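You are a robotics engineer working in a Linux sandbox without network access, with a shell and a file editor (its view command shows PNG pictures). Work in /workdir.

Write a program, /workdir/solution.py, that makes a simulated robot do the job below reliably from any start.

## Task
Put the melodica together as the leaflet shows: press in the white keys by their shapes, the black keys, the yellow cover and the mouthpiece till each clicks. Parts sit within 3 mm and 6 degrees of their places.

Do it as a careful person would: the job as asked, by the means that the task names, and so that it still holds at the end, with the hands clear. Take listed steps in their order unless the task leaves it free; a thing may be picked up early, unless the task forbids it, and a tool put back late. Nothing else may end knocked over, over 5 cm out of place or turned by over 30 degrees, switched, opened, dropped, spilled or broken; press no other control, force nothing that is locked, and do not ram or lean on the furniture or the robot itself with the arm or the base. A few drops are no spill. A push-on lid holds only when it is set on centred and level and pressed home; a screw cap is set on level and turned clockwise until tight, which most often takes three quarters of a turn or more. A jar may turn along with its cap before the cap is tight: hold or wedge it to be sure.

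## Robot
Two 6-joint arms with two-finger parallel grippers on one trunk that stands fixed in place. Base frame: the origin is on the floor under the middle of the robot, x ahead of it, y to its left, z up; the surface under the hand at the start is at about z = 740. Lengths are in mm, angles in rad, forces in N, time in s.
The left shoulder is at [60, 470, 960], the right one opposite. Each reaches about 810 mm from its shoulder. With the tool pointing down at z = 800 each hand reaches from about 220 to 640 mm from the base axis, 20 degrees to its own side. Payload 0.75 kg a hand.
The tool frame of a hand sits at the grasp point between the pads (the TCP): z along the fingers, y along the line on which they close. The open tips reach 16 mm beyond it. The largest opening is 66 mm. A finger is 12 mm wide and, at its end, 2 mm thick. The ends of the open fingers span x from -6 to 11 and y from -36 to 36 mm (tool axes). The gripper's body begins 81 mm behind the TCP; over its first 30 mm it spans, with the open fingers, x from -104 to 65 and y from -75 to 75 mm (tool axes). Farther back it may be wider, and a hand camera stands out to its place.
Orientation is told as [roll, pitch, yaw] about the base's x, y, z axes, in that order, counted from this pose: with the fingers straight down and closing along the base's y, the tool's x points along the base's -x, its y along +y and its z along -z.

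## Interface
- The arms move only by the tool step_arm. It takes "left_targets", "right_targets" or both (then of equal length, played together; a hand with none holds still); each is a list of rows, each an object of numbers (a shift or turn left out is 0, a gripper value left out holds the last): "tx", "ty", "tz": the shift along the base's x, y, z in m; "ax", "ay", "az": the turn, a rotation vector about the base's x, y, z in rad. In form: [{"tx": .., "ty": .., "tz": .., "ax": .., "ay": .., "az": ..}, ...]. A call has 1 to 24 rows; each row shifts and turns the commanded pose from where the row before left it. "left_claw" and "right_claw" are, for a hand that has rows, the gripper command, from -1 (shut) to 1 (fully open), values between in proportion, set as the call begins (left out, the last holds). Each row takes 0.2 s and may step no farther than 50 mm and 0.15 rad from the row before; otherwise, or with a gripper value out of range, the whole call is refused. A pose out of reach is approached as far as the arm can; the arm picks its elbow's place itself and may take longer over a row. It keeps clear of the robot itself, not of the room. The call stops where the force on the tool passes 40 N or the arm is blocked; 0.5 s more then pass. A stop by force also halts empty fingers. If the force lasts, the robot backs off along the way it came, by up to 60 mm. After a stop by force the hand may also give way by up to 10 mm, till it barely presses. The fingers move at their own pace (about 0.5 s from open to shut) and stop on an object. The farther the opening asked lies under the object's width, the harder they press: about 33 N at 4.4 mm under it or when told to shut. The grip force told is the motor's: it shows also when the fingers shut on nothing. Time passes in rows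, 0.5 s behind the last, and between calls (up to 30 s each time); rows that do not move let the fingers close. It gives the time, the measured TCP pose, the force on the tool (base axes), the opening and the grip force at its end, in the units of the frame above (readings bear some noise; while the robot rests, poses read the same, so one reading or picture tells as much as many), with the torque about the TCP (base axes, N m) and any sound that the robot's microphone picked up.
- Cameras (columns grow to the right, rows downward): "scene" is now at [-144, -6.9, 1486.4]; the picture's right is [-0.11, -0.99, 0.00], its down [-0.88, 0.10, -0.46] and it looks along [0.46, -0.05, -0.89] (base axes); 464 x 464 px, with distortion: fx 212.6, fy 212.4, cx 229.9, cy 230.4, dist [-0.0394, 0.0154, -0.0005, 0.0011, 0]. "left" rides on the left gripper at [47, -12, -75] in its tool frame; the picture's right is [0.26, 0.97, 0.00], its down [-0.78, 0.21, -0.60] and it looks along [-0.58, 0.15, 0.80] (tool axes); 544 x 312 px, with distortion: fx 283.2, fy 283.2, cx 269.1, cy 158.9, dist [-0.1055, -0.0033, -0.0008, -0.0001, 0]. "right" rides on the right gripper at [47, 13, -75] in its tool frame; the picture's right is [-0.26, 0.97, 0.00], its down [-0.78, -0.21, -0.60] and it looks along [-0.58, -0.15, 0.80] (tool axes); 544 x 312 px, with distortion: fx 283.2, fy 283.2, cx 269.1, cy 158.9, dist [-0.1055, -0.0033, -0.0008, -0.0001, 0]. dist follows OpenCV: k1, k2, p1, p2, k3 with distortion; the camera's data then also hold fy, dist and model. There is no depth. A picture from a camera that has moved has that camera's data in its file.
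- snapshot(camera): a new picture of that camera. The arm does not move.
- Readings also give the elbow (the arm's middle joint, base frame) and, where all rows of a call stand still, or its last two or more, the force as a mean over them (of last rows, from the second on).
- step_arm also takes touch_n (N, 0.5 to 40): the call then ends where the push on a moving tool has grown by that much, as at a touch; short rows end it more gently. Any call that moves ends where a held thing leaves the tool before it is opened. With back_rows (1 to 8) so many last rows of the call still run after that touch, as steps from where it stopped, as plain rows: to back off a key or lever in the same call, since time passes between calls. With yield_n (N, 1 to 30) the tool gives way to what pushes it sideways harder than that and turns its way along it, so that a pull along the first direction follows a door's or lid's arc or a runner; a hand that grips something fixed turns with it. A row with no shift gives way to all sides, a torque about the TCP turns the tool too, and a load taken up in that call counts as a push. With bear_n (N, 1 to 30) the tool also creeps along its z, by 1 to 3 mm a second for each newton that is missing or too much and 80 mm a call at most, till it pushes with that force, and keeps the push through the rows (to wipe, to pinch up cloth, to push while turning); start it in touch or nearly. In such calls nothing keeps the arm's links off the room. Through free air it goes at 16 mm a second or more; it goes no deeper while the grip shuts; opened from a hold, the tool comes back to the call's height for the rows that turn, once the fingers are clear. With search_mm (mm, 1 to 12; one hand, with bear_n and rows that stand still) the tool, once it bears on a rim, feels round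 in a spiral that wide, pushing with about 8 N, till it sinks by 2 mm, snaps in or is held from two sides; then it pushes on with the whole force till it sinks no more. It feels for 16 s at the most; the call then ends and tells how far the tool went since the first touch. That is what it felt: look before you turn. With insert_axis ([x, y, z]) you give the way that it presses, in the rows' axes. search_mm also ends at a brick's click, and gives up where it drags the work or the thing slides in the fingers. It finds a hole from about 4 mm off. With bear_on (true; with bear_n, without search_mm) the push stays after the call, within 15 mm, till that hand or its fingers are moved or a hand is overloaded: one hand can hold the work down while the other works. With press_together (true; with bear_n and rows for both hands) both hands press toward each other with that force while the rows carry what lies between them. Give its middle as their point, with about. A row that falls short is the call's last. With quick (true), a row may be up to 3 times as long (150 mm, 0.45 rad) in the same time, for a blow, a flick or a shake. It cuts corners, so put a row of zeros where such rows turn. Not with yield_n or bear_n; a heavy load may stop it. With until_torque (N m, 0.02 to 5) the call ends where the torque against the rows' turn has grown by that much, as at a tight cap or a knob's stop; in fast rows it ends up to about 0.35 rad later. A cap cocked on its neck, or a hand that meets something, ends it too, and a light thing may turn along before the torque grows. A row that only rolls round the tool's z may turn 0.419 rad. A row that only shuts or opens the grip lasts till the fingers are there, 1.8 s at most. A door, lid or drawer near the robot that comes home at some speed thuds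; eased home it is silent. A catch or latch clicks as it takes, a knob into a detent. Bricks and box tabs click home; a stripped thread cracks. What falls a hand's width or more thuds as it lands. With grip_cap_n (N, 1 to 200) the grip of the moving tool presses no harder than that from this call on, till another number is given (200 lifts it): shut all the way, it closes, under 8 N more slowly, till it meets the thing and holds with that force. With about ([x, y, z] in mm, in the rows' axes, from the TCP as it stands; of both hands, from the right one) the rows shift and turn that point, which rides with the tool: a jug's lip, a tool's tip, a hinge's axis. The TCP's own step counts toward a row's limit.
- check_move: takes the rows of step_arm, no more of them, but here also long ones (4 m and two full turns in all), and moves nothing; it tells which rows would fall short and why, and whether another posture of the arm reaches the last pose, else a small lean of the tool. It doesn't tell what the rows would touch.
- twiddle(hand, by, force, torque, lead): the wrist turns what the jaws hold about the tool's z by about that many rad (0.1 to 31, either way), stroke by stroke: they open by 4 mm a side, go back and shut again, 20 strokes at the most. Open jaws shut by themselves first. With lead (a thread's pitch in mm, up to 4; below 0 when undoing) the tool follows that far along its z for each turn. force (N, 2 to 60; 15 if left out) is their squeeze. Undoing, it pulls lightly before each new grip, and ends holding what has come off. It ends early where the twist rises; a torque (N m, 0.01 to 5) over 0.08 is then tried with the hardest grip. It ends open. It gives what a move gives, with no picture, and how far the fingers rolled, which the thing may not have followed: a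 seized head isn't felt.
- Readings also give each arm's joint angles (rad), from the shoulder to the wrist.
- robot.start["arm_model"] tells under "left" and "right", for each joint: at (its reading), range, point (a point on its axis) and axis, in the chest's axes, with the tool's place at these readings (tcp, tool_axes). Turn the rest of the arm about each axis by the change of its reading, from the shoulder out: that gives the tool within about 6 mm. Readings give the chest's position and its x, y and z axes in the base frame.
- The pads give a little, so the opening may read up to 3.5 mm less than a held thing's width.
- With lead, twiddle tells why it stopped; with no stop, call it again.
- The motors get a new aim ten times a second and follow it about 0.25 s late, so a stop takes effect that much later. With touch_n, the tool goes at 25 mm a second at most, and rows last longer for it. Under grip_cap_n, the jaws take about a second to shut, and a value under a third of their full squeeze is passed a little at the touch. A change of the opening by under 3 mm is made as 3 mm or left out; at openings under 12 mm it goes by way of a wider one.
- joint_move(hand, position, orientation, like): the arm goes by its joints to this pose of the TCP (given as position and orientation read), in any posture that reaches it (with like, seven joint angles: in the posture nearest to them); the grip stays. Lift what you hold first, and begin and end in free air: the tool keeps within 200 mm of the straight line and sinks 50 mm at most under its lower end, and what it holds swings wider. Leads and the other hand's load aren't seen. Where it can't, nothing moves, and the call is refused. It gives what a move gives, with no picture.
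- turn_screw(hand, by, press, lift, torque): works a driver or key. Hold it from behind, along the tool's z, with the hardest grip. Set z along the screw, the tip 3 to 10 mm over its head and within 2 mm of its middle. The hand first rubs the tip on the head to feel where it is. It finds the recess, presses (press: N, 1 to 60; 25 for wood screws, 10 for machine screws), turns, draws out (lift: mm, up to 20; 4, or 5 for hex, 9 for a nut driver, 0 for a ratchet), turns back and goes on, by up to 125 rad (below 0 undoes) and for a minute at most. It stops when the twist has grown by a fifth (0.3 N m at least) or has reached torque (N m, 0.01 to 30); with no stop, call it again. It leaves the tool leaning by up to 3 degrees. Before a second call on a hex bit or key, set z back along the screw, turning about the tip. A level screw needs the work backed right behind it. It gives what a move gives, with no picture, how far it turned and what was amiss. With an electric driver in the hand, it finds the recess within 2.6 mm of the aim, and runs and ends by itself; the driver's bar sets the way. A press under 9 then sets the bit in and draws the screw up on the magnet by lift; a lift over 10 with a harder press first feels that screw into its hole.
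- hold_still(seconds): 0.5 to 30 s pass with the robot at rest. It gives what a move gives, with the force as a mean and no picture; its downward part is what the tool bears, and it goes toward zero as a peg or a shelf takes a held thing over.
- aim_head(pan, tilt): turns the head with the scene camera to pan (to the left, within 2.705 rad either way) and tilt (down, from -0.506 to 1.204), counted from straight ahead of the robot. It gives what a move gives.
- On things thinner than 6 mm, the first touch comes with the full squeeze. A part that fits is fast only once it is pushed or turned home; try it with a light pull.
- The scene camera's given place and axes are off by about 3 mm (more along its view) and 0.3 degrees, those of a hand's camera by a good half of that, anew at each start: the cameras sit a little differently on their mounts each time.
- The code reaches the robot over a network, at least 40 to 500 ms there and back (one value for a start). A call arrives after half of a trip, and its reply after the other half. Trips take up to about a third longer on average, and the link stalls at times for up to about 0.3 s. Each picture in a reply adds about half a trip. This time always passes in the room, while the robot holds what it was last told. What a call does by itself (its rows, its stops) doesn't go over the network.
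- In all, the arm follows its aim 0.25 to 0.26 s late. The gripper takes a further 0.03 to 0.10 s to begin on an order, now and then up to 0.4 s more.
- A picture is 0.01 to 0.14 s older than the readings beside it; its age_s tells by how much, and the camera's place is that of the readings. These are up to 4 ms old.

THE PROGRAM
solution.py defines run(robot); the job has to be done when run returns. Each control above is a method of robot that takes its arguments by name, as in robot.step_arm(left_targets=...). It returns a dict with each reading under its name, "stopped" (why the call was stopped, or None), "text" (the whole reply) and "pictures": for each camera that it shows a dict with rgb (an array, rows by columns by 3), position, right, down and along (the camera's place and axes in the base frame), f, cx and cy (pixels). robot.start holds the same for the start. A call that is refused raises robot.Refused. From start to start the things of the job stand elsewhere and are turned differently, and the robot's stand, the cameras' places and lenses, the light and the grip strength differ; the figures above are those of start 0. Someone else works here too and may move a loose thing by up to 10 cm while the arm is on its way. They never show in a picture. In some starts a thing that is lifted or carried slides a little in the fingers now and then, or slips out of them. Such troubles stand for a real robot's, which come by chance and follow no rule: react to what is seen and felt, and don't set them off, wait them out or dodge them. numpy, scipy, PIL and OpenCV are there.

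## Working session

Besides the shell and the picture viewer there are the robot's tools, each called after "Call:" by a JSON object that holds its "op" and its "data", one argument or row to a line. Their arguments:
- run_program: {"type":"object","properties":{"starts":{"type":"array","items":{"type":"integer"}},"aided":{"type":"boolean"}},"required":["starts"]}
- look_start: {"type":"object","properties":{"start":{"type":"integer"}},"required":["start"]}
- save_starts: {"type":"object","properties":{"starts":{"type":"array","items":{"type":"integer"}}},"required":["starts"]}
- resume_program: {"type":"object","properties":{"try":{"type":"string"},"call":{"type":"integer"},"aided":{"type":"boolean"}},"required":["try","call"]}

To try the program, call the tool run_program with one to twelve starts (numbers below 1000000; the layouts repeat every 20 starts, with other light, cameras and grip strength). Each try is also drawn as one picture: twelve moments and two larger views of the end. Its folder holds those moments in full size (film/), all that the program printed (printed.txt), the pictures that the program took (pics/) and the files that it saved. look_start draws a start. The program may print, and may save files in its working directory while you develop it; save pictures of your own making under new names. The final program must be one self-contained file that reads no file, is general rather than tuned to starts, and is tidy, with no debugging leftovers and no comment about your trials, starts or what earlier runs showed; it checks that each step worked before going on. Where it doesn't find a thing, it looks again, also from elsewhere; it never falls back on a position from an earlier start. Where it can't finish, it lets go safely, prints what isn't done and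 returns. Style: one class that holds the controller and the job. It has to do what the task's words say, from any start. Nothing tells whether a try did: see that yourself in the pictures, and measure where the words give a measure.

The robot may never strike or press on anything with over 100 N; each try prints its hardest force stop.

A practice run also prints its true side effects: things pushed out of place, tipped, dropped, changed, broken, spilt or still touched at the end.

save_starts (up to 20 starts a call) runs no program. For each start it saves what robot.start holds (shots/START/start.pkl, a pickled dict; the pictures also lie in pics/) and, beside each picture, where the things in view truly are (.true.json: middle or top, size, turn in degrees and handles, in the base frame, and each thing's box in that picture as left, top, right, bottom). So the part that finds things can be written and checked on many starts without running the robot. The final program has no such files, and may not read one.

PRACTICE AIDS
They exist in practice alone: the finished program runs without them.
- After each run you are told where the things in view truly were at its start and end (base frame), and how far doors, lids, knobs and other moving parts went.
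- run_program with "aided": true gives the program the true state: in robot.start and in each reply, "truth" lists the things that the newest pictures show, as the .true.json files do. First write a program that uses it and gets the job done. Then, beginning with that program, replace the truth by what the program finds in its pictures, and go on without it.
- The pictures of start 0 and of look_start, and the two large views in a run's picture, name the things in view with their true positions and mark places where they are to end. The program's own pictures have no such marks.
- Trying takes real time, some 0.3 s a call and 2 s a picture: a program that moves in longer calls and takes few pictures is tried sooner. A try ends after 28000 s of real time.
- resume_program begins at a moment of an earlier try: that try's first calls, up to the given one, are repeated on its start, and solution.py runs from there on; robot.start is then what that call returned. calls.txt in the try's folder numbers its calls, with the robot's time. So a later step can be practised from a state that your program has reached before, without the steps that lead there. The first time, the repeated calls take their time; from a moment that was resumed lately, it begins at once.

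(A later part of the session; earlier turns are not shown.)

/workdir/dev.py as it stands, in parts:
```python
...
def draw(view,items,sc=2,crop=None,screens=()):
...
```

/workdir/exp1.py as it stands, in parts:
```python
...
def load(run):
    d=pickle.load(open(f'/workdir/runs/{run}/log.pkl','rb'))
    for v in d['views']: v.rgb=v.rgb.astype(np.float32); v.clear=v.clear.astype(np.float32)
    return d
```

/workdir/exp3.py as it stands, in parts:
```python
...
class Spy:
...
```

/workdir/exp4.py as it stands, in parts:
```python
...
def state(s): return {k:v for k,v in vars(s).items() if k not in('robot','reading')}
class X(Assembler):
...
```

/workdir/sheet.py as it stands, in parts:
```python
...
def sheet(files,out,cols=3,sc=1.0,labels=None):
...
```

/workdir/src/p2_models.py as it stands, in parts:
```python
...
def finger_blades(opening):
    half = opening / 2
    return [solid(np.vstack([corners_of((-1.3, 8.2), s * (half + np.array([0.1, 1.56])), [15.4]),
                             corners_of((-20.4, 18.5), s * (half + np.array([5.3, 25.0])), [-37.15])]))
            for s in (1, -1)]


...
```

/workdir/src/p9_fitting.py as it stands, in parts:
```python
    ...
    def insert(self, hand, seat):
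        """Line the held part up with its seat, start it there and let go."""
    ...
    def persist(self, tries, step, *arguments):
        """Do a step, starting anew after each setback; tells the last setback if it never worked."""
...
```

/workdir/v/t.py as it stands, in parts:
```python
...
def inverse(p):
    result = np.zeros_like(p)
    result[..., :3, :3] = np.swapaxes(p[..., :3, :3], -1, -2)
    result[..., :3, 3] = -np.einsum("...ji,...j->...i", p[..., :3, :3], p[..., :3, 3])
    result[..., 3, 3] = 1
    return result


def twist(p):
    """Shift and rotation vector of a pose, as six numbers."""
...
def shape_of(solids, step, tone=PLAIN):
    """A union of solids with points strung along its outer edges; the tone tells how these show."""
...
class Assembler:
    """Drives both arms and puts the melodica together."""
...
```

Call:
{"op": "run_program", "data": {
  "starts": [501,508,511,512,513,514,517,518,505,507,500,506]
}}

```text
start 501: the program ran to its end; ended at 1569 s after 1177 calls; force stops 0; side effects: none; picture: runs/052_start501/film.png
truly, at the start (base frame, mm): melodica body middle [453.0, -18.0, 758.0], turned -90.0 degrees; white melodica key middle [329.0, -365.0, 758.0], turned -91.0 degrees; white melodica key middle [417.0, -183.0, 750.0], turned -90.0 degrees; white melodica key middle [470.0, -321.0, 758.0], turned -91.0 degrees; white melodica key middle [335.0, -430.0, 758.0], turned -95.0 degrees; white melodica key middle [330.0, -275.0, 758.0], turned -91.0 degrees; white melodica key middle [469.0, -366.0, 758.0], turned -91.0 degrees; white melodica key middle [471.0, -231.0, 758.0], turned -91.0 degrees; white melodica key middle [330.0, -320.0, 758.0], turned -91.0 degrees; white melodica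 key middle [620.0, -394.0, 750.0], turned 146.0 degrees; white melodica key middle [470.0, -276.0, 758.0], turned -91.0 degrees; black melodica key middle [428.0, 423.0, 763.0], turned -95.0 degrees; black melodica key middle [424.0, 378.0, 763.0], turned -95.0 degrees; black melodica key middle [420.0, 334.0, 763.0], turned -95.0 degrees; black melodica key middle [435.0, 196.0, 745.0], turned 5.0 degrees; black melodica key middle [557.0, 439.0, 749.0], turned 84.0 degrees
truly, at the end (base frame, mm): melodica body middle [442.0, -27.0, 758.0], turned -90.0 degrees; white melodica key middle [434.0, -81.0, 766.0], turned -90.0 degrees; white melodica key middle [434.0, -17.0, 766.0], turned -90.0 degrees; white melodica key middle [435.0, -124.0, 766.0], turned -90.0 degrees; white melodica key middle [433.0, 69.0, 765.0], turned -90.0 degrees; white melodica key middle [434.0, 48.0, 766.0], turned -90.0 degrees; white melodica key middle [434.0, -38.0, 766.0], turned -90.0 degrees; white melodica key middle [434.0, 26.0, 766.0], turned -90.0 degrees; white melodica key middle [434.0, 5.0, 766.0], turned -90.0 degrees; white melodica key middle [435.0, -103.0, 765.0], turned -90.0 degrees; white melodica key middle [434.0, -60.0, 765.0], turned -90.0 degrees; black melodica key middle [456.0, 59.0, 770.0], turned -90.0 degrees; black melodica key middle [457.0, -92.0, 770.0], turned -90.0 degrees; black melodica key middle [458.0, -113.0, 770.0], turned -90.0 degrees; black melodica key middle [457.0, 37.0, 770.0], turned -90.0 degrees; black melodica key middle [457.0, -27.0, 770.0], turned -90.0 degrees
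All parts are in place.

start 508: the program ran to its end; ended at 558 s after 290 calls; force stops 0; side effects: none; picture: runs/052_start508/film.png
truly, at the start (base frame, mm): melodica body middle [453.0, -18.0, 758.0], turned -90.0 degrees; white melodica key middle [311.0, -391.0, 758.0], turned -84.0 degrees; white melodica key middle [297.0, -257.0, 758.0], turned -84.0 degrees; white melodica key middle [472.0, -327.0, 759.0], turned 101.0 degrees; white melodica key middle [399.0, -547.0, 750.0], turned 92.0 degrees; white melodica key middle [302.0, -302.0, 758.0], turned -84.0 degrees; white melodica key middle [451.0, -377.0, 758.0], turned -84.0 degrees; white melodica key middle [437.0, -243.0, 758.0], turned -84.0 degrees; white melodica key middle [288.0, -357.0, 758.0], turned -85.0 degrees; white melodica key middle [592.0, -461.0, 750.0], turned -157.0 degrees; white melodica key middle [441.0, -288.0, 758.0], turned -84.0 degrees; black melodica key middle [396.0, 466.0, 745.0], turned 126.0 degrees; black melodica key middle [364.0, 355.0, 745.0], turned -36.0 degrees; black melodica key middle [435.0, 295.0, 763.0], turned -90.0 degrees; black melodica key middle [460.0, 219.0, 747.0], turned -90.0 degrees; black melodica key middle [646.0, 447.0, 745.0], turned -128.0 degrees
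truly, at the end (base frame, mm): melodica body middle [453.0, -18.0, 758.0], turned -90.0 degrees; white melodica key middle [311.0, -391.0, 758.0], turned -84.0 degrees; white melodica key middle [297.0, -257.0, 758.0], turned -84.0 degrees; white melodica key middle [472.0, -327.0, 759.0], turned 101.0 degrees; white melodica key middle [399.0, -547.0, 750.0], turned 92.0 degrees; white melodica key middle [302.0, -302.0, 758.0], turned -84.0 degrees; white melodica key middle [451.0, -377.0, 758.0], turned -84.0 degrees; white melodica key middle [437.0, -243.0, 758.0], turned -84.0 degrees; white melodica key middle [288.0, -357.0, 758.0], turned -85.0 degrees; white melodica key middle [592.0, -461.0, 750.0], turned -157.0 degrees; white melodica key middle [441.0, -288.0, 758.0], turned -84.0 degrees; black melodica key middle [396.0, 466.0, 745.0], turned 126.0 degrees; black melodica key middle [364.0, 355.0, 745.0], turned -36.0 degrees; black melodica key middle [435.0, 295.0, 763.0], turned -90.0 degrees; black melodica key middle [460.0, 219.0, 747.0], turned -90.0 degrees; black melodica key middle [646.0, 447.0, 745.0], turned -128.0 degrees
Stopped: the pictures of the body do not agree. Not in place: 10 x white key, 7 x black key, 1 x cover, 1 x mouthpiece.

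start 511: the program ran to its end; ended at 2157 s after 1348 calls; force stops 0; side effects: none; picture: runs/052_start511/film.png
truly, at the start (base frame, mm): melodica body middle [414.0, -108.0, 758.0], turned 90.0 degrees; white melodica key middle [348.0, -478.0, 758.0], turned -90.0 degrees; white melodica key middle [240.0, -331.0, 750.0], turned -174.0 degrees; white melodica key middle [537.0, -427.0, 756.0], turned -93.0 degrees; white melodica key middle [388.0, -620.0, 750.0], turned 130.0 degrees; white melodica key middle [348.0, -388.0, 758.0], turned -90.0 degrees; white melodica key middle [488.0, -478.0, 758.0], turned -90.0 degrees; white melodica key middle [422.0, -290.0, 750.0], turned -91.0 degrees; white melodica key middle [348.0, -433.0, 758.0], turned -90.0 degrees; white melodica key middle [488.0, -523.0, 758.0], turned -90.0 degrees; white melodica key middle [488.0, -388.0, 758.0], turned -90.0 degrees; black melodica key middle [387.0, 328.0, 748.0], turned 178.0 degrees; black melodica key middle [314.0, 242.0, 745.0], turned 98.0 degrees; black melodica key middle [433.0, 204.0, 763.0], turned -92.0 degrees; black melodica key middle [407.0, 147.0, 761.0], turned 104.0 degrees; black melodica key middle [525.0, 364.0, 745.0], turned -51.0 degrees
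truly, at the end (base frame, mm): melodica body middle [414.0, -114.0, 758.0], turned 90.0 degrees; white melodica key middle [421.0, -60.0, 765.0], turned 90.0 degrees; white melodica key middle [421.0, -38.0, 766.0], turned 90.0 degrees; white melodica key middle [422.0, -81.0, 766.0], turned 90.0 degrees; white melodica key middle [422.0, -210.0, 765.0], turned 90.0 degrees; white melodica key middle [421.0, -103.0, 766.0], turned 90.0 degrees; white melodica key middle [422.0, -124.0, 766.0], turned 90.0 degrees; white melodica key middle [421.0, -17.0, 765.0], turned 90.0 degrees; white melodica key middle [422.0, -146.0, 765.0], turned 90.0 degrees; white melodica key middle [421.0, -189.0, 766.0], turned 90.0 degrees; white melodica key middle [421.0, -167.0, 765.0], turned 90.0 degrees; black melodica key middle [399.0, -135.0, 770.0], turned 90.0 degrees; black melodica key middle [399.0, -28.0, 770.0], turned 90.0 degrees; black melodica key middle [399.0, -49.0, 770.0], turned 90.0 degrees; black melodica key middle [398.0, -200.0, 770.0], turned 90.0 degrees; black melodica key middle [399.0, -178.0, 770.0], turned 90.0 degrees
All parts are in place.

start 512: the program ran to its end; ended at 1326 s after 981 calls; force stops 2, the hardest at 40 N; side effects: none; picture: runs/052_start512/film.png
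truly, at the start (base frame, mm): melodica body middle [466.0, -67.0, 758.0], turned -91.0 degrees; white melodica key middle [332.0, -405.0, 758.0], turned -91.0 degrees; white melodica key middle [335.0, -270.0, 758.0], turned -91.0 degrees; white melodica key middle [522.0, -357.0, 756.0], turned -92.0 degrees; white melodica key middle [332.0, -450.0, 758.0], turned -91.0 degrees; white melodica key middle [334.0, -315.0, 758.0], turned -91.0 degrees; white melodica key middle [492.0, -424.0, 759.0], turned 86.0 degrees; white melodica key middle [475.0, -273.0, 758.0], turned -91.0 degrees; white melodica key middle [333.0, -360.0, 758.0], turned -91.0 degrees; white melodica key middle [432.0, -548.0, 750.0], turned -139.0 degrees; white melodica key middle [474.0, -318.0, 758.0], turned -91.0 degrees; black melodica key middle [491.0, 374.0, 763.0], turned -88.0 degrees; black melodica key middle [492.0, 329.0, 763.0], turned -88.0 degrees; black melodica key middle [354.0, 275.0, 745.0], turned 25.0 degrees; black melodica key middle [385.0, 169.0, 745.0], turned 86.0 degrees; black melodica key middle [587.0, 377.0, 763.0], turned -88.0 degrees
truly, at the end (base frame, mm): melodica body middle [472.0, -64.0, 758.0], turned -92.0 degrees; white melodica key middle [462.0, -118.0, 766.0], turned -92.0 degrees; white melodica key middle [464.0, -75.0, 766.0], turned -92.0 degrees; white melodica key middle [463.0, -96.0, 765.0], turned -92.0 degrees; white melodica key middle [467.0, 33.0, 766.0], turned -92.0 degrees; white melodica key middle [462.0, -139.0, 766.0], turned -92.0 degrees; white melodica key middle [464.0, -53.0, 766.0], turned -92.0 degrees; white melodica key middle [465.0, -10.0, 766.0], turned -92.0 degrees; white melodica key middle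 [465.0, -32.0, 766.0], turned -92.0 degrees; white melodica key middle [466.0, 11.0, 765.0], turned -92.0 degrees; white melodica key middle [461.0, -161.0, 766.0], turned -92.0 degrees; black melodica key middle [488.0, -43.0, 770.0], turned -92.0 degrees; black melodica key middle [489.0, 0.0, 770.0], turned -92.0 degrees; black melodica key middle [485.0, -129.0, 770.0], turned -92.0 degrees; black melodica key middle [486.0, -86.0, 770.0], turned -92.0 degrees; black melodica key middle [489.0, 21.0, 770.0], turned -92.0 degrees
All parts are in place.

start 513: the program ran to its end; ended at 1550 s after 1175 calls; force stops 1, the hardest at 40 N; side effects: none; picture: runs/052_start513/film.png
truly, at the start (base frame, mm): melodica body middle [497.0, -35.0, 758.0], turned -85.0 degrees; white melodica key middle [322.0, -357.0, 758.0], turned -89.0 degrees; white melodica key middle [319.0, -222.0, 758.0], turned -89.0 degrees; white melodica key middle [461.0, -309.0, 758.0], turned -89.0 degrees; white melodica key middle [358.0, -528.0, 750.0], turned -155.0 degrees; white melodica key middle [320.0, -267.0, 758.0], turned -89.0 degrees; white melodica key middle [462.0, -354.0, 758.0], turned -89.0 degrees; white melodica key middle [459.0, -219.0, 758.0], turned -89.0 degrees; white melodica key middle [321.0, -312.0, 758.0], turned -89.0 degrees; white melodica key middle [586.0, -525.0, 750.0], turned -111.0 degrees; white melodica key middle [460.0, -264.0, 758.0], turned -89.0 degrees; black melodica key middle [341.0, 394.0, 745.0], turned -27.0 degrees; black melodica key middle [464.0, 288.0, 763.0], turned -77.0 degrees; black melodica key middle [366.0, 264.0, 745.0], turned 175.0 degrees; black melodica key middle [512.0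, 233.0, 750.0], turned -166.0 degrees; black melodica key middle [600.0, 420.0, 745.0], turned 90.0 degrees
truly, at the end (base frame, mm): melodica body middle [511.0, -41.0, 758.0], turned -84.0 degrees; white melodica key middle [493.0, 55.0, 766.0], turned -84.0 degrees; white melodica key middle [502.0, -31.0, 766.0], turned -84.0 degrees; white melodica key middle [513.0, -138.0, 765.0], turned -84.0 degrees; white melodica key middle [499.0, -10.0, 765.0], turned -84.0 degrees; white melodica key middle [496.0, 33.0, 766.0], turned -84.0 degrees; white melodica key middle [510.0, -116.0, 766.0], turned -84.0 degrees; white melodica key middle [497.0, 12.0, 766.0], turned -84.0 degrees; white melodica key middle [508.0, -95.0, 765.0], turned -84.0 degrees; white melodica key middle [504.0, -52.0, 766.0], turned -84.0 degrees; white melodica key middle [506.0, -74.0, 766.0], turned -84.0 degrees; black melodica key middle [523.0, -18.0, 770.0], turned -84.0 degrees; black melodica key middle [518.0, 46.0, 770.0], turned -84.0 degrees; black melodica key middle [520.0, 25.0, 770.0], turned -84.0 degrees; black melodica key middle [526.0, -39.0, 770.0], turned -84.0 degrees; black melodica key middle [528.0, -60.0, 770.0], turned -84.0 degrees
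All parts are in place.

start 514: the program ran to its end; ended at 1546 s after 1175 calls; force stops 0; side effects: none; picture: runs/052_start514/film.png
truly, at the start (base frame, mm): melodica body middle [403.0, -118.0, 758.0], turned -90.0 degrees; white melodica key middle [305.0, -468.0, 758.0], turned -85.0 degrees; white melodica key middle [294.0, -333.0, 758.0], turned -85.0 degrees; white melodica key middle [543.0, -415.0, 750.0], turned 7.0 degrees; white melodica key middle [317.0, -614.0, 750.0], turned -152.0 degrees; white melodica key middle [297.0, -378.0, 758.0], turned -85.0 degrees; white melodica key middle [445.0, -456.0, 758.0], turned -85.0 degrees; white melodica key middle [433.0, -321.0, 758.0], turned -85.0 degrees; white melodica key middle [301.0, -423.0, 758.0], turned -85.0 degrees; white melodica key middle [421.0, -522.0, 758.0], turned 130.0 degrees; white melodica key middle [437.0, -366.0, 758.0], turned -85.0 degrees; black melodica key middle [407.0, 323.0, 763.0], turned -85.0 degrees; black melodica key middle [411.0, 278.0, 763.0], turned -85.0 degrees; black melodica key middle [302.0, 170.0, 745.0], turned 13.0 degrees; black melodica key middle [380.0, 87.0, 745.0], turned 150.0 degrees; black melodica key middle [471.0, 356.0, 749.0], turned 95.0 degrees
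truly, at the end (base frame, mm): melodica body middle [396.0, -119.0, 758.0], turned -89.0 degrees; white melodica key middle [389.0, -173.0, 766.0], turned -89.0 degrees; white melodica key middle [389.0, -130.0, 766.0], turned -89.0 degrees; white melodica key middle [390.0, -216.0, 766.0], turned -89.0 degrees; white melodica key middle [387.0, -23.0, 765.0], turned -89.0 degrees; white melodica key middle [389.0, -195.0, 766.0], turned -89.0 degrees; white melodica key middle [388.0, -109.0, 766.0], turned -89.0 degrees; white melodica key middle [388.0, -66.0, 766.0], turned -89.0 degrees; white melodica key middle [388.0, -87.0, 766.0], turned -89.0 degrees; white melodica key middle [388.0, -44.0, 766.0], turned -89.0 degrees; white melodica key middle [389.0, -152.0, 766.0], turned -89.0 degrees; black melodica key middle [413.0, -184.0, 770.0], turned -89.0 degrees; black melodica key middle [413.0, -205.0, 770.0], turned -89.0 degrees; black melodica key middle [411.0, -55.0, 770.0], turned -89.0 degrees; black melodica key middle [411.0, -98.0, 770.0], turned -89.0 degrees; black melodica key middle [412.0, -119.0, 770.0], turned -89.0 degrees
All parts are in place.

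start 517: the program ran to its end; ended at 1545 s after 1153 calls; force stops 2, the hardest at 44 N; side effects: none; picture: runs/052_start517/film.png
truly, at the start (base frame, mm): melodica body middle [403.0, -18.0, 758.0], turned -90.0 degrees; white melodica key middle [276.0, -392.0, 758.0], turned -93.0 degrees; white melodica key middle [283.0, -258.0, 758.0], turned -93.0 degrees; white melodica key middle [418.0, -355.0, 758.0], turned -93.0 degrees; white melodica key middle [294.0, -479.0, 754.0], turned -93.0 degrees; white melodica key middle [280.0, -302.0, 758.0], turned -93.0 degrees; white melodica key middle [415.0, -400.0, 758.0], turned -93.0 degrees; white melodica key middle [422.0, -265.0, 758.0], turned -93.0 degrees; white melodica key middle [278.0, -347.0, 758.0], turned -93.0 degrees; white melodica key middle [579.0, -436.0, 750.0], turned -68.0 degrees; white melodica key middle [420.0, -310.0, 758.0], turned -93.0 degrees; black melodica key middle [278.0, 478.0, 745.0], turned 168.0 degrees; black melodica key middle [401.0, 317.0, 763.0], turned -90.0 degrees; black melodica key middle [362.0, 281.0, 750.0], turned -180.0 degrees; black melodica key middle [434.0, 202.0, 750.0], turned -90.0 degrees; black melodica key middle [602.0, 409.0, 745.0], turned 64.0 degrees
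truly, at the end (base frame, mm): melodica body middle [391.0, -16.0, 758.0], turned -89.0 degrees; white melodica key middle [384.0, -70.0, 766.0], turned -89.0 degrees; white melodica key middle [385.0, -92.0, 765.0], turned -89.0 degrees; white melodica key middle [385.0, -113.0, 765.0], turned -89.0 degrees; white melodica key middle [381.0, 80.0, 765.0], turned -89.0 degrees; white melodica key middle [382.0, 59.0, 766.0], turned -89.0 degrees; white melodica key middle [383.0, -27.0, 765.0], turned -89.0 degrees; white melodica key middle [382.0, 37.0, 765.0], turned -89.0 degrees; white melodica key middle [382.0, 16.0, 766.0], turned -89.0 degrees; white melodica key middle [383.0, -6.0, 765.0], turned -89.0 degrees; white melodica key middle [384.0, -49.0, 766.0], turned -89.0 degrees; black melodica key middle [408.0, -102.0, 770.0], turned -89.0 degrees; black melodica key middle [404.0, 70.0, 770.0], turned -89.0 degrees; black melodica key middle [405.0, 48.0, 770.0], turned -89.0 degrees; black melodica key middle [407.0, -38.0, 770.0], turned -89.0 degrees; black melodica key middle [406.0, -16.0, 770.0], turned -89.0 degrees
All parts are in place.

start 518: the program ran to its end; ended at 1652 s after 1200 calls; force stops 0; side effects: none; picture: runs/052_start518/film.png
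truly, at the start (base frame, mm): melodica body middle [425.0, -47.0, 758.0], turned 84.0 degrees; white melodica key middle [317.0, -436.0, 758.0], turned 102.0 degrees; white melodica key middle [326.0, -243.0, 758.0], turned -95.0 degrees; white melodica key middle [458.0, -344.0, 758.0], turned -95.0 degrees; white melodica key middle [355.0, -517.0, 750.0], turned 119.0 degrees; white melodica key middle [295.0, -285.0, 758.0], turned 96.0 degrees; white melodica key middle [433.0, -386.0, 758.0], turned 77.0 degrees; white melodica key middle [466.0, -255.0, 758.0], turned -95.0 degrees; white melodica key middle [318.0, -332.0, 758.0], turned -95.0 degrees; white melodica key middle [597.0, -405.0, 750.0], turned -39.0 degrees; white melodica key middle [462.0, -300.0, 758.0], turned -95.0 degrees; black melodica key middle [572.0, 490.0, 745.0], turned -96.0 degrees; black melodica key middle [419.0, 368.0, 763.0], turned 112.0 degrees; black melodica key middle [429.0, 310.0, 763.0], turned -103.0 degrees; black melodica key middle [462.0, 177.0, 745.0], turned 98.0 degrees; black melodica key middle [660.0, 458.0, 745.0], turned 83.0 degrees
truly, at the end (base frame, mm): melodica body middle [464.0, -65.0, 758.0], turned 85.0 degrees; white melodica key middle [476.0, -12.0, 766.0], turned 85.0 degrees; white melodica key middle [464.0, -141.0, 766.0], turned 85.0 degrees; white melodica key middle [474.0, -34.0, 766.0], turned 85.0 degrees; white melodica key middle [468.0, -98.0, 765.0], turned 85.0 degrees; white melodica key middle [478.0, 9.0, 766.0], turned 85.0 degrees; white melodica key middle [470.0, -77.0, 766.0], turned 85.0 degrees; white melodica key middle [480.0, 31.0, 766.0], turned 85.0 degrees; white melodica key middle [462.0, -162.0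, 765.0], turned 85.0 degrees; white melodica key middle [472.0, -55.0, 766.0], turned 85.0 degrees; white melodica key middle [466.0, -119.0, 766.0], turned 85.0 degrees; black melodica key middle [443.0, -128.0, 770.0], turned 85.0 degrees; black melodica key middle [441.0, -149.0, 770.0], turned 85.0 degrees; black melodica key middle [449.0, -64.0, 770.0], turned 85.0 degrees; black melodica key middle [451.0, -42.0, 770.0], turned 85.0 degrees; black melodica key middle [454.0, 0.0, 770.0], turned 85.0 degrees
All parts are in place.

start 505: the program ran to its end; ended at 2005 s after 1455 calls; force stops 0; side effects: none; picture: runs/052_start505/film.png
truly, at the start (base frame, mm): melodica body middle [422.0, 69.0, 758.0], turned 96.0 degrees; white melodica key middle [352.0, -384.0, 758.0], turned -85.0 degrees; white melodica key middle [340.0, -249.0, 758.0], turned -85.0 degrees; white melodica key middle [487.0, -326.0, 758.0], turned -85.0 degrees; white melodica key middle [356.0, -429.0, 758.0], turned -85.0 degrees; white melodica key middle [243.0, -312.0, 750.0], turned 0.0 degrees; white melodica key middle [491.0, -371.0, 758.0], turned -85.0 degrees; white melodica key middle [479.0, -237.0, 758.0], turned -85.0 degrees; white melodica key middle [348.0, -339.0, 758.0], turned -85.0 degrees; white melodica key middle [335.0, -527.0, 750.0], turned 75.0 degrees; white melodica key middle [483.0, -282.0, 758.0], turned -85.0 degrees; black melodica key middle [446.0, 420.0, 745.0], turned -162.0 degrees; black melodica key middle [285.0, 335.0, 745.0], turned -40.0 degrees; black melodica key middle [562.0, 302.0, 763.0], turned -63.0 degrees; black melodica key middle [611.0, 280.0, 750.0], turned 32.0 degrees; black melodica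 key middle [574.0, 433.0, 750.0], turned 147.0 degrees
truly, at the end (base frame, mm): melodica body middle [408.0, 64.0, 758.0], turned 95.0 degrees; white melodica key middle [418.0, 32.0, 766.0], turned 95.0 degrees; white melodica key middle [422.0, -11.0, 766.0], turned 95.0 degrees; white melodica key middle [420.0, 11.0, 766.0], turned 95.0 degrees; white melodica key middle [411.0, 118.0, 766.0], turned 95.0 degrees; white melodica key middle [409.0, 139.0, 766.0], turned 95.0 degrees; white melodica key middle [417.0, 54.0, 766.0], turned 95.0 degrees; white melodica key middle [412.0, 96.0, 765.0], turned 95.0 degrees; white melodica key middle [423.0, -32.0, 765.0], turned 95.0 degrees; white melodica key middle [415.0, 75.0, 766.0], turned 95.0 degrees; white melodica key middle [407.0, 161.0, 766.0], turned 95.0 degrees; black melodica key middle [394.0, 41.0, 770.0], turned 95.0 degrees; black melodica key middle [387.0, 127.0, 770.0], turned 95.0 degrees; black melodica key middle [400.0, -23.0, 770.0], turned 95.0 degrees; black melodica key middle [385.0, 148.0, 770.0], turned 95.0 degrees; black melodica key middle [390.0, 84.0, 770.0], turned 95.0 degrees
All parts are in place.

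start 507: the program ran to its end; ended at 1681 s after 1229 calls; force stops 1, the hardest at 40 N; side effects: none; picture: runs/052_start507/film.png
truly, at the start (base frame, mm): melodica body middle [503.0, -32.0, 758.0], turned -92.0 degrees; white melodica key middle [422.0, -462.0, 758.0], turned -94.0 degrees; white melodica key middle [429.0, -313.0, 758.0], turned 91.0 degrees; white melodica key middle [565.0, -428.0, 758.0], turned -94.0 degrees; white melodica key middle [419.0, -507.0, 758.0], turned -94.0 degrees; white melodica key middle [428.0, -373.0, 758.0], turned -94.0 degrees; white melodica key middle [561.0, -472.0, 758.0], turned -94.0 degrees; white melodica key middle [571.0, -338.0, 758.0], turned -94.0 degrees; white melodica key middle [425.0, -418.0, 758.0], turned -94.0 degrees; white melodica key middle [469.0, -587.0, 750.0], turned 70.0 degrees; white melodica key middle [568.0, -383.0, 758.0], turned -94.0 degrees; black melodica key middle [389.0, 338.0, 745.0], turned 83.0 degrees; black melodica key middle [505.0, 254.0, 748.0], turned 179.0 degrees; black melodica key middle [562.0, 209.0, 763.0], turned -91.0 degrees; black melodica key middle [561.0, 164.0, 763.0], turned -91.0 degrees; black melodica key middle [545.0, 407.0, 745.0], turned -75.0 degrees
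truly, at the end (base frame, mm): melodica body middle [499.0, -19.0, 758.0], turned -87.0 degrees; white melodica key middle [490.0, 12.0, 765.0], turned -87.0 degrees; white melodica key middle [491.0, -9.0, 766.0], turned -87.0 degrees; white melodica key middle [489.0, 34.0, 766.0], turned -87.0 degrees; white melodica key middle [487.0, 77.0, 766.0], turned -87.0 degrees; white melodica key middle [488.0, 55.0, 766.0], turned -87.0 degrees; white melodica key middle [492.0, -31.0, 766.0], turned -87.0 degrees; white melodica key middle [495.0, -116.0, 766.0], turned -87.0 degrees; white melodica key middle [493.0, -74.0, 765.0], turned -87.0 degrees; white melodica key middle [494.0, -95.0, 766.0], turned -87.0 degrees; white melodica key middle [492.0, -52.0, 765.0], turned -87.0 degrees; black melodica key middle [510.0, 67.0, 770.0], turned -87.0 degrees; hinge cover middle [547.0, -17.0, 776.0], turned -87.0 degrees; mouthpiece middle [473.0, 131.0, 759.0], turned 157.0 degrees; key rack middle [495.0, -423.0, 748.0], turned -94.0 degrees; mouthpiece rest middle [415.0, 221.0, 746.0], turned -101.0 degrees
All parts are in place.

start 500: the program ran to its end; ended at 1477 s after 1081 calls; force stops 0; side effects: none; picture: runs/052_start500/film.png
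truly, at the start (base frame, mm): melodica body middle [430.0, -65.0, 758.0], turned -94.0 degrees; white melodica key middle [348.0, -378.0, 758.0], turned -90.0 degrees; white melodica key middle [348.0, -243.0, 758.0], turned -90.0 degrees; white melodica key middle [488.0, -333.0, 758.0], turned -90.0 degrees; white melodica key middle [373.0, -497.0, 750.0], turned 67.0 degrees; white melodica key middle [348.0, -288.0, 758.0], turned -90.0 degrees; white melodica key middle [488.0, -378.0, 758.0], turned -90.0 degrees; white melodica key middle [488.0, -243.0, 758.0], turned -90.0 degrees; white melodica key middle [348.0, -333.0, 758.0], turned -90.0 degrees; white melodica key middle [505.0, -489.0, 753.0], turned 12.0 degrees; white melodica key middle [488.0, -288.0, 758.0], turned -90.0 degrees; black melodica key middle [612.0, 443.0, 748.0], turned 76.0 degrees; black melodica key middle [567.0, 380.0, 762.0], turned -58.0 degrees; black melodica key middle [288.0, 209.0, 745.0], turned 2.0 degrees; black melodica key middle [531.0, 143.0, 745.0], turned 113.0 degrees; black melodica key middle [703.0, 405.0, 749.0], turned 40.0 degrees
truly, at the end (base frame, mm): melodica body middle [429.0, -56.0, 758.0], turned -94.0 degrees; white melodica key middle [419.0, -109.0, 765.0], turned -94.0 degrees; white melodica key middle [426.0, 20.0, 766.0], turned -94.0 degrees; white melodica key middle [419.0, -87.0, 765.0], turned -94.0 degrees; white melodica key middle [428.0, 41.0, 766.0], turned -94.0 degrees; white melodica key middle [421.0, -66.0, 765.0], turned -94.0 degrees; white melodica key middle [422.0, -45.0, 765.0], turned -94.0 degrees; white melodica key middle [425.0, -2.0, 765.0], turned -94.0 degrees; white melodica key middle [424.0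, -23.0, 766.0], turned -94.0 degrees; white melodica key middle [417.0, -130.0, 765.0], turned -94.0 degrees; white melodica key middle [416.0, -152.0, 765.0], turned -94.0 degrees; black melodica key middle [445.0, -57.0, 770.0], turned -94.0 degrees; black melodica key middle [450.0, 29.0, 770.0], turned -94.0 degrees; black melodica key middle [446.0, -35.0, 770.0], turned -94.0 degrees; black melodica key middle [443.0, -78.0, 770.0], turned -94.0 degrees; black melodica key middle [440.0, -143.0, 770.0], turned -94.0 degrees
All parts are in place.

start 506: the program ran to its end; ended at 1720 s after 1142 calls; force stops 3, the hardest at 40 N; side effects: none; picture: runs/052_start506/film.png
truly, at the start (base frame, mm): melodica body middle [460.0, -31.0, 758.0], turned 89.0 degrees; white melodica key middle [360.0, -415.0, 758.0], turned -89.0 degrees; white melodica key middle [289.0, -234.0, 750.0], turned 128.0 degrees; white melodica key middle [499.0, -367.0, 758.0], turned -89.0 degrees; white melodica key middle [317.0, -524.0, 750.0], turned -94.0 degrees; white melodica key middle [358.0, -325.0, 758.0], turned -89.0 degrees; white melodica key middle [500.0, -412.0, 758.0], turned -89.0 degrees; white melodica key middle [473.0, -210.0, 750.0], turned -71.0 degrees; white melodica key middle [359.0, -370.0, 758.0], turned -89.0 degrees; white melodica key middle [636.0, -477.0, 750.0], turned -53.0 degrees; white melodica key middle [498.0, -322.0, 758.0], turned -89.0 degrees; black melodica key middle [422.0, 341.0, 746.0], turned 86.0 degrees; black melodica key middle [436.0, 262.0, 763.0], turned -96.0 degrees; black melodica key middle [431.0, 218.0, 763.0], turned -96.0 degrees; black melodica key middle [382.0, 171.0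, 749.0], turned 174.0 degrees; black melodica key middle [637.0, 388.0, 745.0], turned 55.0 degrees
truly, at the end (base frame, mm): melodica body middle [464.0, -48.0, 758.0], turned 86.0 degrees; white melodica key middle [468.0, -81.0, 766.0], turned 86.0 degrees; white melodica key middle [472.0, -38.0, 766.0], turned 86.0 degrees; white melodica key middle [467.0, -102.0, 766.0], turned 86.0 degrees; white melodica key middle [475.0, 5.0, 765.0], turned 86.0 degrees; white melodica key middle [465.0, -124.0, 766.0], turned 86.0 degrees; white melodica key middle [470.0, -59.0, 766.0], turned 86.0 degrees; white melodica key middle [478.0, 48.0, 765.0], turned 86.0 degrees; white melodica key middle [463.0, -145.0, 765.0], turned 86.0 degrees; white melodica key middle [477.0, 26.0, 766.0], turned 86.0 degrees; white melodica key middle [473.0, -16.0, 766.0], turned 86.0 degrees; black melodica key middle [455.0, 39.0, 770.0], turned 86.0 degrees; black melodica key middle [443.0, -111.0, 770.0], turned 86.0 degrees; black melodica key middle [441.0, -133.0, 770.0], turned 86.0 degrees; black melodica key middle [450.0, -25.0, 770.0], turned 86.0 degrees; black melodica key middle [449.0, -47.0, 770.0], turned 86.0 degrees
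All parts are in place.
```

```bash
cd /workdir; for d in runs/052_*; do echo "$d clicks $(grep -c 'heard.*snap' $d/texts.txt) thud $(grep -c -i thud $d/texts.txt)"; cat $d/setbacks.txt 2>/dev/null; done; cut -c1-260 runs/052_start508/trace.txt | head -40; grep -n "def calibrate" -A62 src/p5_controller.py | cut -d- -f2-
```

```text
runs/052_start500 clicks 19 thud 0
#288 k4 the part is not where it was
runs/052_start501 clicks 19 thud 0
#470 k8 the part is not where it was
runs/052_start505 clicks 19 thud 0
#256 k3 the part slipped out of the fingers
#324 k4 the part slipped out of the fingers
#428 k5 the part has shifted in the fingers
#602 k7 the part could not be set from that hold
#864 k11 the part is not where it was
#871 k11 the part is not where it was
#1328 k17 the part was not made out in the fingers
#1338 k17 the part was not made out in the fingers
runs/052_start506 clicks 19 thud 0
#292 k4 the right hand was stopped
runs/052_start507 clicks 19 thud 0
#460 k5 the part is not where it was
#1012 k16 the fingers missed the part
runs/052_start508 clicks 0 thud 0
#60 k0 the pictures of the body do not agree
#117 k0 the pictures of the body do not agree
#174 k0 the pictures of the body do not agree
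#233 k0 the pictures of the body do not agree
#290 k0 the pictures of the body do not agree
runs/052_start511 clicks 19 thud 0
#526 k9 the left hand was stopped
#584 k10 the part is not where it was
#594 k10 the part is not where it was
#707 k11 the fingers missed the part
#813 k12 the part has shifted in the fingers
runs/052_start512 clicks 19 thud 0
runs/052_start513 clicks 19 thud 0
#231 k1 the right hand was stopped on its way
#386 k3 the part did not find its seat
runs/052_start514 clicks 19 thud 0
#393 k7 the fingers missed the part
runs/052_start517 clicks 19 thud 0
#836 k15 the left hand was stopped
runs/052_start518 clicks 19 thud 0
#59 k0 the pictures of the body do not agree
#60 t110 holes (0 11) ((32 33 34 30 28 32 31 32 30 34 28) (30 27 34 30 24 26 33 33 30 33 27))
#60 t110 arms [8.2 2.0 3.8 3.1 3.0 4.1 3.0 4.7 1.5 2.9 2.0 2.4 3.7 0.8 1.9 2.6 2.3 3.0 1.5 0.9 1.8 1.5] 10.35
#60 t110 SETBACK the pictures of the body do not agree
#117 t220 holes (0 10) ((26 33 29 34 29 34 28 33 32 17) (34 30 33 33 32 33 34 32 33 34 25))
#117 t220 arms [1.3 3.7 2.0 8.9 0.5 3.2 4.0 1.9 1.7 1.1 1.7 3.0 2.9 2.7 3.7 4.0 2.6 2.8 1.9 0.6 1.0] 11.00
#117 t220 SETBACK the pictures of the body do not agree
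#174 t337 holes (0 9) ((30 28 34 32 32 31 32 30 19) (33 30 31 29 32 33 34 32 33 28 17))
#174 t337 arms [4.7 2.8 1.8 5.3 4.0 2.8 3.5 1.5 1.1 2.3 3.4 2.1 2.8 1.5 5.6 4.0 3.1 0.9 3.8 2.9] 17.22
#174 t337 SETBACK the pictures of the body do not agree
#233 t453 holes (0 9) ((31 28 33 33 32 26 34 30 31) (33 29 34 34 34 34 28 33 31 34 26))
#233 t453 arms [3.3 1.8 4.8 0.9 3.2 2.1 3.7 1.1 2.3 3.3 4.5 1.5 1.5 2.2 2.7 3.0 2.7 3.2 1.0 2.2] 9.39
#233 t453 SETBACK the pictures of the body do not agree
#290 t558 holes (0 10) ((32 33 32 30 30 32 33 28 28 30 23) (31 33 33 33 34 34 32 34 33 31))
#290 t558 arms [5.6 2.1 3.2 2.4 4.2 3.3 3.8 1.6 3.5 1.7 0.9 5.5 5.0 1.6 4.5 2.2 1.5 9.9 6.4 8.0 1.8] 16.76
#290 t558 SETBACK the pictures of the body do not agree
463:    def calibrate(self):
        """Show the hole plate to each hand's camera from all round, and fit cameras and arms to it.

        The hands take two turns each, so that it shows if the body is moved meanwhile.
        """
        self.survey()
        views = {hand: [] for hand in HANDS}
        for (count, opening), hand in itertools.product(((8, FULL_OPENING), (2, 25)), HANDS):
            self.grip(hand, FULL_OPENING, 1)
            tools = self.viewpoints(hand, carry(self.body, PLATE_Z * UP), (170, 330), 0.75)
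            views[hand] += self.tour(hand, tools[far_apart(self.joints_for(hand, tools) * [3, 2, 1.5, 1, 1, 0.6], count)])
            if opening < FULL_OPENING:
                self.grip(hand, opening, 3)
                views[hand].append(self.look(hand))
            self.park(hand)
        spots = {hand: [dark_spots(view) for view in views[hand]] for hand in HANDS}
        options = []
        for body in (self.body, self.body @ pose(turn=np.pi * UP)):
            matches = {hand: [match for match in map(functools.partial(match_holes, body=body, slack=60),
                                                     views[hand], spots[hand]) if match] for hand in HANDS}
            options.append((min(map(len, matches.values())), body, matches))
        count, body, matches = max(options, key=lambda option: option[0])
        self.note("holes", [o[0] for o in options], [[len(m.pixels) for m in ms] for ms in matches.values()])
        if count < 6:
            raise Setback("the body's holes were not made out")
        self.body = body
        for hand in HANDS:
            self.fit_lens(hand, matches[hand])
            self.fit_mount(hand, views[hand] + 2 * views[hand][-1:])
            self.arms[hand].gain *= balance([view.rgb for view in views[hand]])
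        self.fit_arms(matches)
```

```bash
cd /workdir && sed -n '/def fit_lens/,/def calibrate/p' src/p5_controller.py; grep -n "ERROR_SPREAD" -B1 -A6 src/p1_geometry.py | head -60; sed -n '/^def true_tool/,/^def /p' src/*.py; for d in runs/04[0279]_* runs/052_*; do [ -f $d/trace.txt ] && grep -h " arms " $d/trace.txt | awk -v d=${d#runs/} '{printf "%s:%s ", d, $NF}'; done
```

```text
    def fit_lens(self, hand, matches):
        """Focal length and centre of a hand's camera, from its pictures of the holes."""
        arm = self.arms[hand]

        def residual(change):
            lens = arm.lens + np.r_[change[0], change, np.zeros(4)]
            gaps = []
            for match in matches:
                match.relative, match.information = fit_points(lens, match.relative, match.points, match.pixels)
                gaps.append((project(lens, carry(match.relative, match.points)) - match.pixels).ravel())
            return np.concatenate(gaps) / 0.2

        change = solve_least_squares(residual, np.zeros(3), np.full(3, 1.5), 3)
        residual(change)
        arm.lens = arm.lens + np.r_[change[0], change, np.zeros(4)]

    def fit_arms(self, matches):
        """Both arms' errors and the body's pose, from how the cameras saw the hole plate."""
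        size = len(ERROR_SPREAD)
        whiten = {hand: [np.linalg.cholesky(np.linalg.inv(
            0.04 * np.linalg.inv(match.information) + np.linalg.inv(stiffness(0.2, 0.05)))).T
            for match in matches[hand]] for hand in HANDS}

        def residual(x):
            body, gaps = flat_pose(*x[-4:]), []
            for k, hand in enumerate(HANDS):
                errors, nudge = np.split(x[k * (size + 6):(k + 1) * (size + 6)], [size])
                cameras = true_tool(hand, errors, np.array([match.q for match in matches[hand]])) \
                    @ untwist(nudge) @ self.arms[hand].mount
                gaps += [w @ twist(inverse(camera @ match.relative) @ body)
                         for w, camera, match in zip(whiten[hand], cameras, matches[hand])]
            return np.concatenate(gaps)

        spread = np.r_[np.tile(np.r_[ERROR_SPREAD, [0.4] * 3, [0.15 * DEG] * 3], 2), 10, 10, 0.5, 0.1]
        start = np.r_[np.zeros(len(spread) - 4), self.body[:3, 3], yaw_of(self.body)]
        x = solve_least_squares(residual, start, spread)
        self.note("arms", norm(residual(x).reshape(-1, 6), axis=1), np.abs((x - start) / spread)[:-4].max())
        if (norm(residual(x).reshape(-1, 6), axis=1) > 20).sum() > 1 or np.abs((x - start) / spread)[:-4].max() > 4.5:
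            raise Setback("the pictures of the body do not agree")
        for k, hand in enumerate(HANDS):
            arm = self.arms[hand]
            arm.errors, nudge = np.split(x[k * (size + 6):(k + 1) * (size + 6)], [size])
            arm.mount = untwist(nudge) @ arm.mount
        self.body = self.home = flat_pose(*x[-4:])
        self.table = x[-2]

    def calibrate(self):
def true_tool(hand, errors, q):
    """Where the tool really is when the motors read q."""
    return untwist(errors[:6]) @ forward(hand, q + errors[6:12] + errors[12:] * weight_torque(q))[0]


def motor_angles(hand, errors, tool):
040_start101:1.91 040_start105:2.27 040_start108:3.42 040_start112:2.00 040_start113:2.17 040_start114:2.27 042_start200:2.41 042_start202:2.07 042_start203:1.98 042_start204:2.37 042_start206:2.15 042_start207:1.77 042_start209:1.37 042_start210:2.42 042_start210:2.68 042_start210:2.38 047_start301:3.50 047_start305:2.74 047_start308:3.49 047_start311:1.61 047_start312:1.48 047_start313:1.87 047_start314:2.23 047_start315:3.08 047_start316:2.04 047_start317:2.49 047_start318:2.03 047_start319:2.12 049_start400:1.17 049_start402:2.06 049_start403:1.82 049_start404:2.33 049_start405:2.14 049_start406:3.20 049_start407:1.80 049_start409:2.53 049_start410:2.28 049_start415:2.10 049_start416:1.97 049_start419:2.06 052_start500:3.67 052_start501:1.89 052_start505:2.84 052_start506:2.82 052_start507:2.08 052_start508:10.35 052_start508:11.00 052_start508:17.22 052_start508:9.39 052_start508:16.76 052_start511:2.58 052_start512:2.53 052_start513:2.55 052_start514:2.16 052_start517:2.38 052_start518:2.66 052_start518:3.00 
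```

```bash
cd /workdir && sed -n '/def fit_mount/,/def fit_lens/p' src/p5_controller.py; grep -n "^ERROR_SPREAD" -B3 -A3 src/*.py | cut -d- -f2-; cat > solution.py <<'E'
import sys; sys.path.insert(0,'/workdir')
from exp4 import *
class Y(X):
    def fit_mount(s,hand,views):
        pickle.dump(dict(state=state(s),views=views),open('mount_%s.pkl'%hand,'wb')); X.fit_mount(s,hand,views)
    def fit_arms(s,matches):
        pickle.dump(dict(state=state(s),matches=matches),open('arms.pkl','wb')); X.fit_arms(s,matches)
def run(robot):
    robot.start=pickle.load(open('/workdir/shots/508/start.pkl','rb'))
    s=Y(Spy(robot)); print(s.persist(1,s.calibrate))
E
sed -n 70,84p src/p5_controller.py
```

```text
    def fit_mount(self, hand, views):
        """Where the camera sits on the hand, from the outline of its own fingers."""
        arm = self.arms[hand]
        fingers = inverse(arm.told_mount)
        prior = stiffness(2.5, 0.4)
        shapes = [shape_of(finger_blades(view.opening), 2.5, DARK) for view in views]
        for reach in (22, 16, 10, 6, 3, 2, 2):
            information, pull = prior.copy(), -prior @ twist(arm.told_mount @ fingers)
            for view, shape in zip(views, shapes):
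                bare = Record(rgb=view.rgb, lens=arm.lens, pose=np.eye(4), clear=np.full_like(view.clear, 255))
                found = edge_equations(bare, shape, fingers, reach)
                trust = found.weight * (found.edges.points[:, 2] > -28) / len(views) * 8 \
                    / (1 + (found.offset / (0.4 * reach)) ** 2) ** 2
                information += found.rows.T @ (found.rows * trust[:, None])
                pull += found.rows.T @ (trust * found.offset)
            fingers = fingers @ untwist(np.linalg.solve(information, pull))
        arm.mount = inverse(fingers)

    def fit_lens(self, hand, matches):
3-# ---------------------------------------------------------------- the robot's own errors
4-
5-# Shift and turn of the arm's foot, joint offsets, and the joints' give per N m.
src/p5_controller.py:6:ERROR_SPREAD = np.r_[5, 5, 0.7, np.array([0.4, 0.4, 0.1, 0.8, 0.7, 0.5, 2.5, 2.5, 2.5]) * DEG,
7-                     np.array([0.001, 0.03, 0.05, 0.2, 0.2, 0.001]) * DEG]
8-# Offset of the command, sag per N m, dead band, dead band per N m, and a local remainder.
9-DRIVE_MEAN = np.r_[np.zeros(6), np.array([0, -0.3, -4, 0, 0, 0, 2.5, 8, 6, 3.5, 3, 2.5, 0, 1.0, 0, 0, 0, 0]) / 1000,

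class Assembler:
    """Drives both arms and puts the melodica together."""

    def __init__(self, robot):
        self.robot = robot
        self.reading = robot.start
        self.table = 740.0
        self.arms = {}
        for hand in HANDS:
            picture = robot.start["pictures"][hand]
            tool = self.read_tool(hand)
            mount = inverse(tool) @ camera_pose(picture)
            q = backward(hand, tool)
            self.arms[hand] = Record(
```

Call:
{"op": "save_starts", "data": {
  "starts": [508]
}}

```text
shots/508: start.pkl, pics/000_scene.true.json, pics/000_right.true.json, pics/000_left.true.json
```

Call:
{"op": "resume_program", "data": {
  "try": "052_start508",
  "call": 1
}}

```text
start 508: the program ran to its end; ended at 112 s after 60 calls; force stops 0; side effects: none; picture: runs/054_start508/film.png
truly, at the start (base frame, mm): melodica body middle [453.0, -18.0, 758.0], turned -90.0 degrees; white melodica key middle [311.0, -391.0, 758.0], turned -84.0 degrees; white melodica key middle [297.0, -257.0, 758.0], turned -84.0 degrees; white melodica key middle [472.0, -327.0, 759.0], turned 101.0 degrees; white melodica key middle [399.0, -547.0, 750.0], turned 92.0 degrees; white melodica key middle [302.0, -302.0, 758.0], turned -84.0 degrees; white melodica key middle [451.0, -377.0, 758.0], turned -84.0 degrees; white melodica key middle [437.0, -243.0, 758.0], turned -84.0 degrees; white melodica key middle [288.0, -357.0, 758.0], turned -85.0 degrees; white melodica key middle [592.0, -461.0, 750.0], turned -157.0 degrees; white melodica key middle [441.0, -288.0, 758.0], turned -84.0 degrees; black melodica key middle [396.0, 466.0, 745.0], turned 126.0 degrees; black melodica key middle [364.0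, 355.0, 745.0], turned -36.0 degrees; black melodica key middle [435.0, 295.0, 763.0], turned -90.0 degrees; black melodica key middle [460.0, 219.0, 747.0], turned -90.0 degrees; black melodica key middle [646.0, 447.0, 745.0], turned -128.0 degrees
truly, at the end (base frame, mm): melodica body middle [453.0, -18.0, 758.0], turned -90.0 degrees; white melodica key middle [311.0, -391.0, 758.0], turned -84.0 degrees; white melodica key middle [297.0, -257.0, 758.0], turned -84.0 degrees; white melodica key middle [472.0, -327.0, 759.0], turned 101.0 degrees; white melodica key middle [399.0, -547.0, 750.0], turned 92.0 degrees; white melodica key middle [302.0, -302.0, 758.0], turned -84.0 degrees; white melodica key middle [451.0, -377.0, 758.0], turned -84.0 degrees; white melodica key middle [437.0, -243.0, 758.0], turned -84.0 degrees; white melodica key middle [288.0, -357.0, 758.0], turned -85.0 degrees; white melodica key middle [592.0, -461.0, 750.0], turned -157.0 degrees; white melodica key middle [441.0, -288.0, 758.0], turned -84.0 degrees; black melodica key middle [396.0, 466.0, 745.0], turned 126.0 degrees; black melodica key middle [364.0, 355.0, 745.0], turned -36.0 degrees; black melodica key middle [435.0, 295.0, 763.0], turned -90.0 degrees; black melodica key middle [460.0, 219.0, 747.0], turned -90.0 degrees; black melodica key middle [646.0, 447.0, 745.0], turned -128.0 degrees
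the pictures of the body do not agree
```

```bash
cd /workdir && cat > m1.py <<'E'
from exp4 import *
import sys
R='runs/'+sys.argv[1]; ims=[];lab=[]
for hand in HANDS:
    d=pickle.load(open(f'{R}/mount_{hand}.pkl','rb')); s=X.__new__(X); vars(s).update(d['state']); Assembler.fit_mount(s,hand,d['views']); arm=s.arms[hand]
    print(hand,twist(inverse(arm.told_mount)@arm.mount)*U, twist(arm.told_mount@inverse(arm.mount))*U,[round(v.opening,1) for v in d['views']],arm.lens[:4])
    for v in (d['views'][0],d['views'][-1]):
        b=Record(**vars(v)|dict(pose=np.eye(4),lens=arm.lens,clear=np.full_like(v.clear,255)))
        ims.append(draw(b,[(shape_of(finger_blades(v.opening),2.5,DARK),inverse(arm.mount))],1.5)); lab.append(hand)
sheet(ims,'v/a.png',2,1,lab)
E
python m1.py 054_start508
```

```text
left [ 0.16  0.82  0.45  0.35  0.2  -0.08] [ 0.34 -0.56 -0.16  0.02 -0.36  0.18] [66.0, 66.0, 66.0, 66.0, 66.0, 66.0, 66.0, 66.0, 66.0, 66.0, 25.0, 25.0, 25.0] [283.67 283.67 269.08 158.24]
right [-0.96 -2.67  7.9  -1.77  0.3  -1.25] [ 4.35  1.8  -6.51 -0.95  1.58  1.18] [66.0, 66.0, 66.0, 66.0, 66.0, 66.0, 66.0, 66.0, 66.0, 66.0, 25.3, 25.3, 25.3] [283.25 283.25 267.85 158.31]
```

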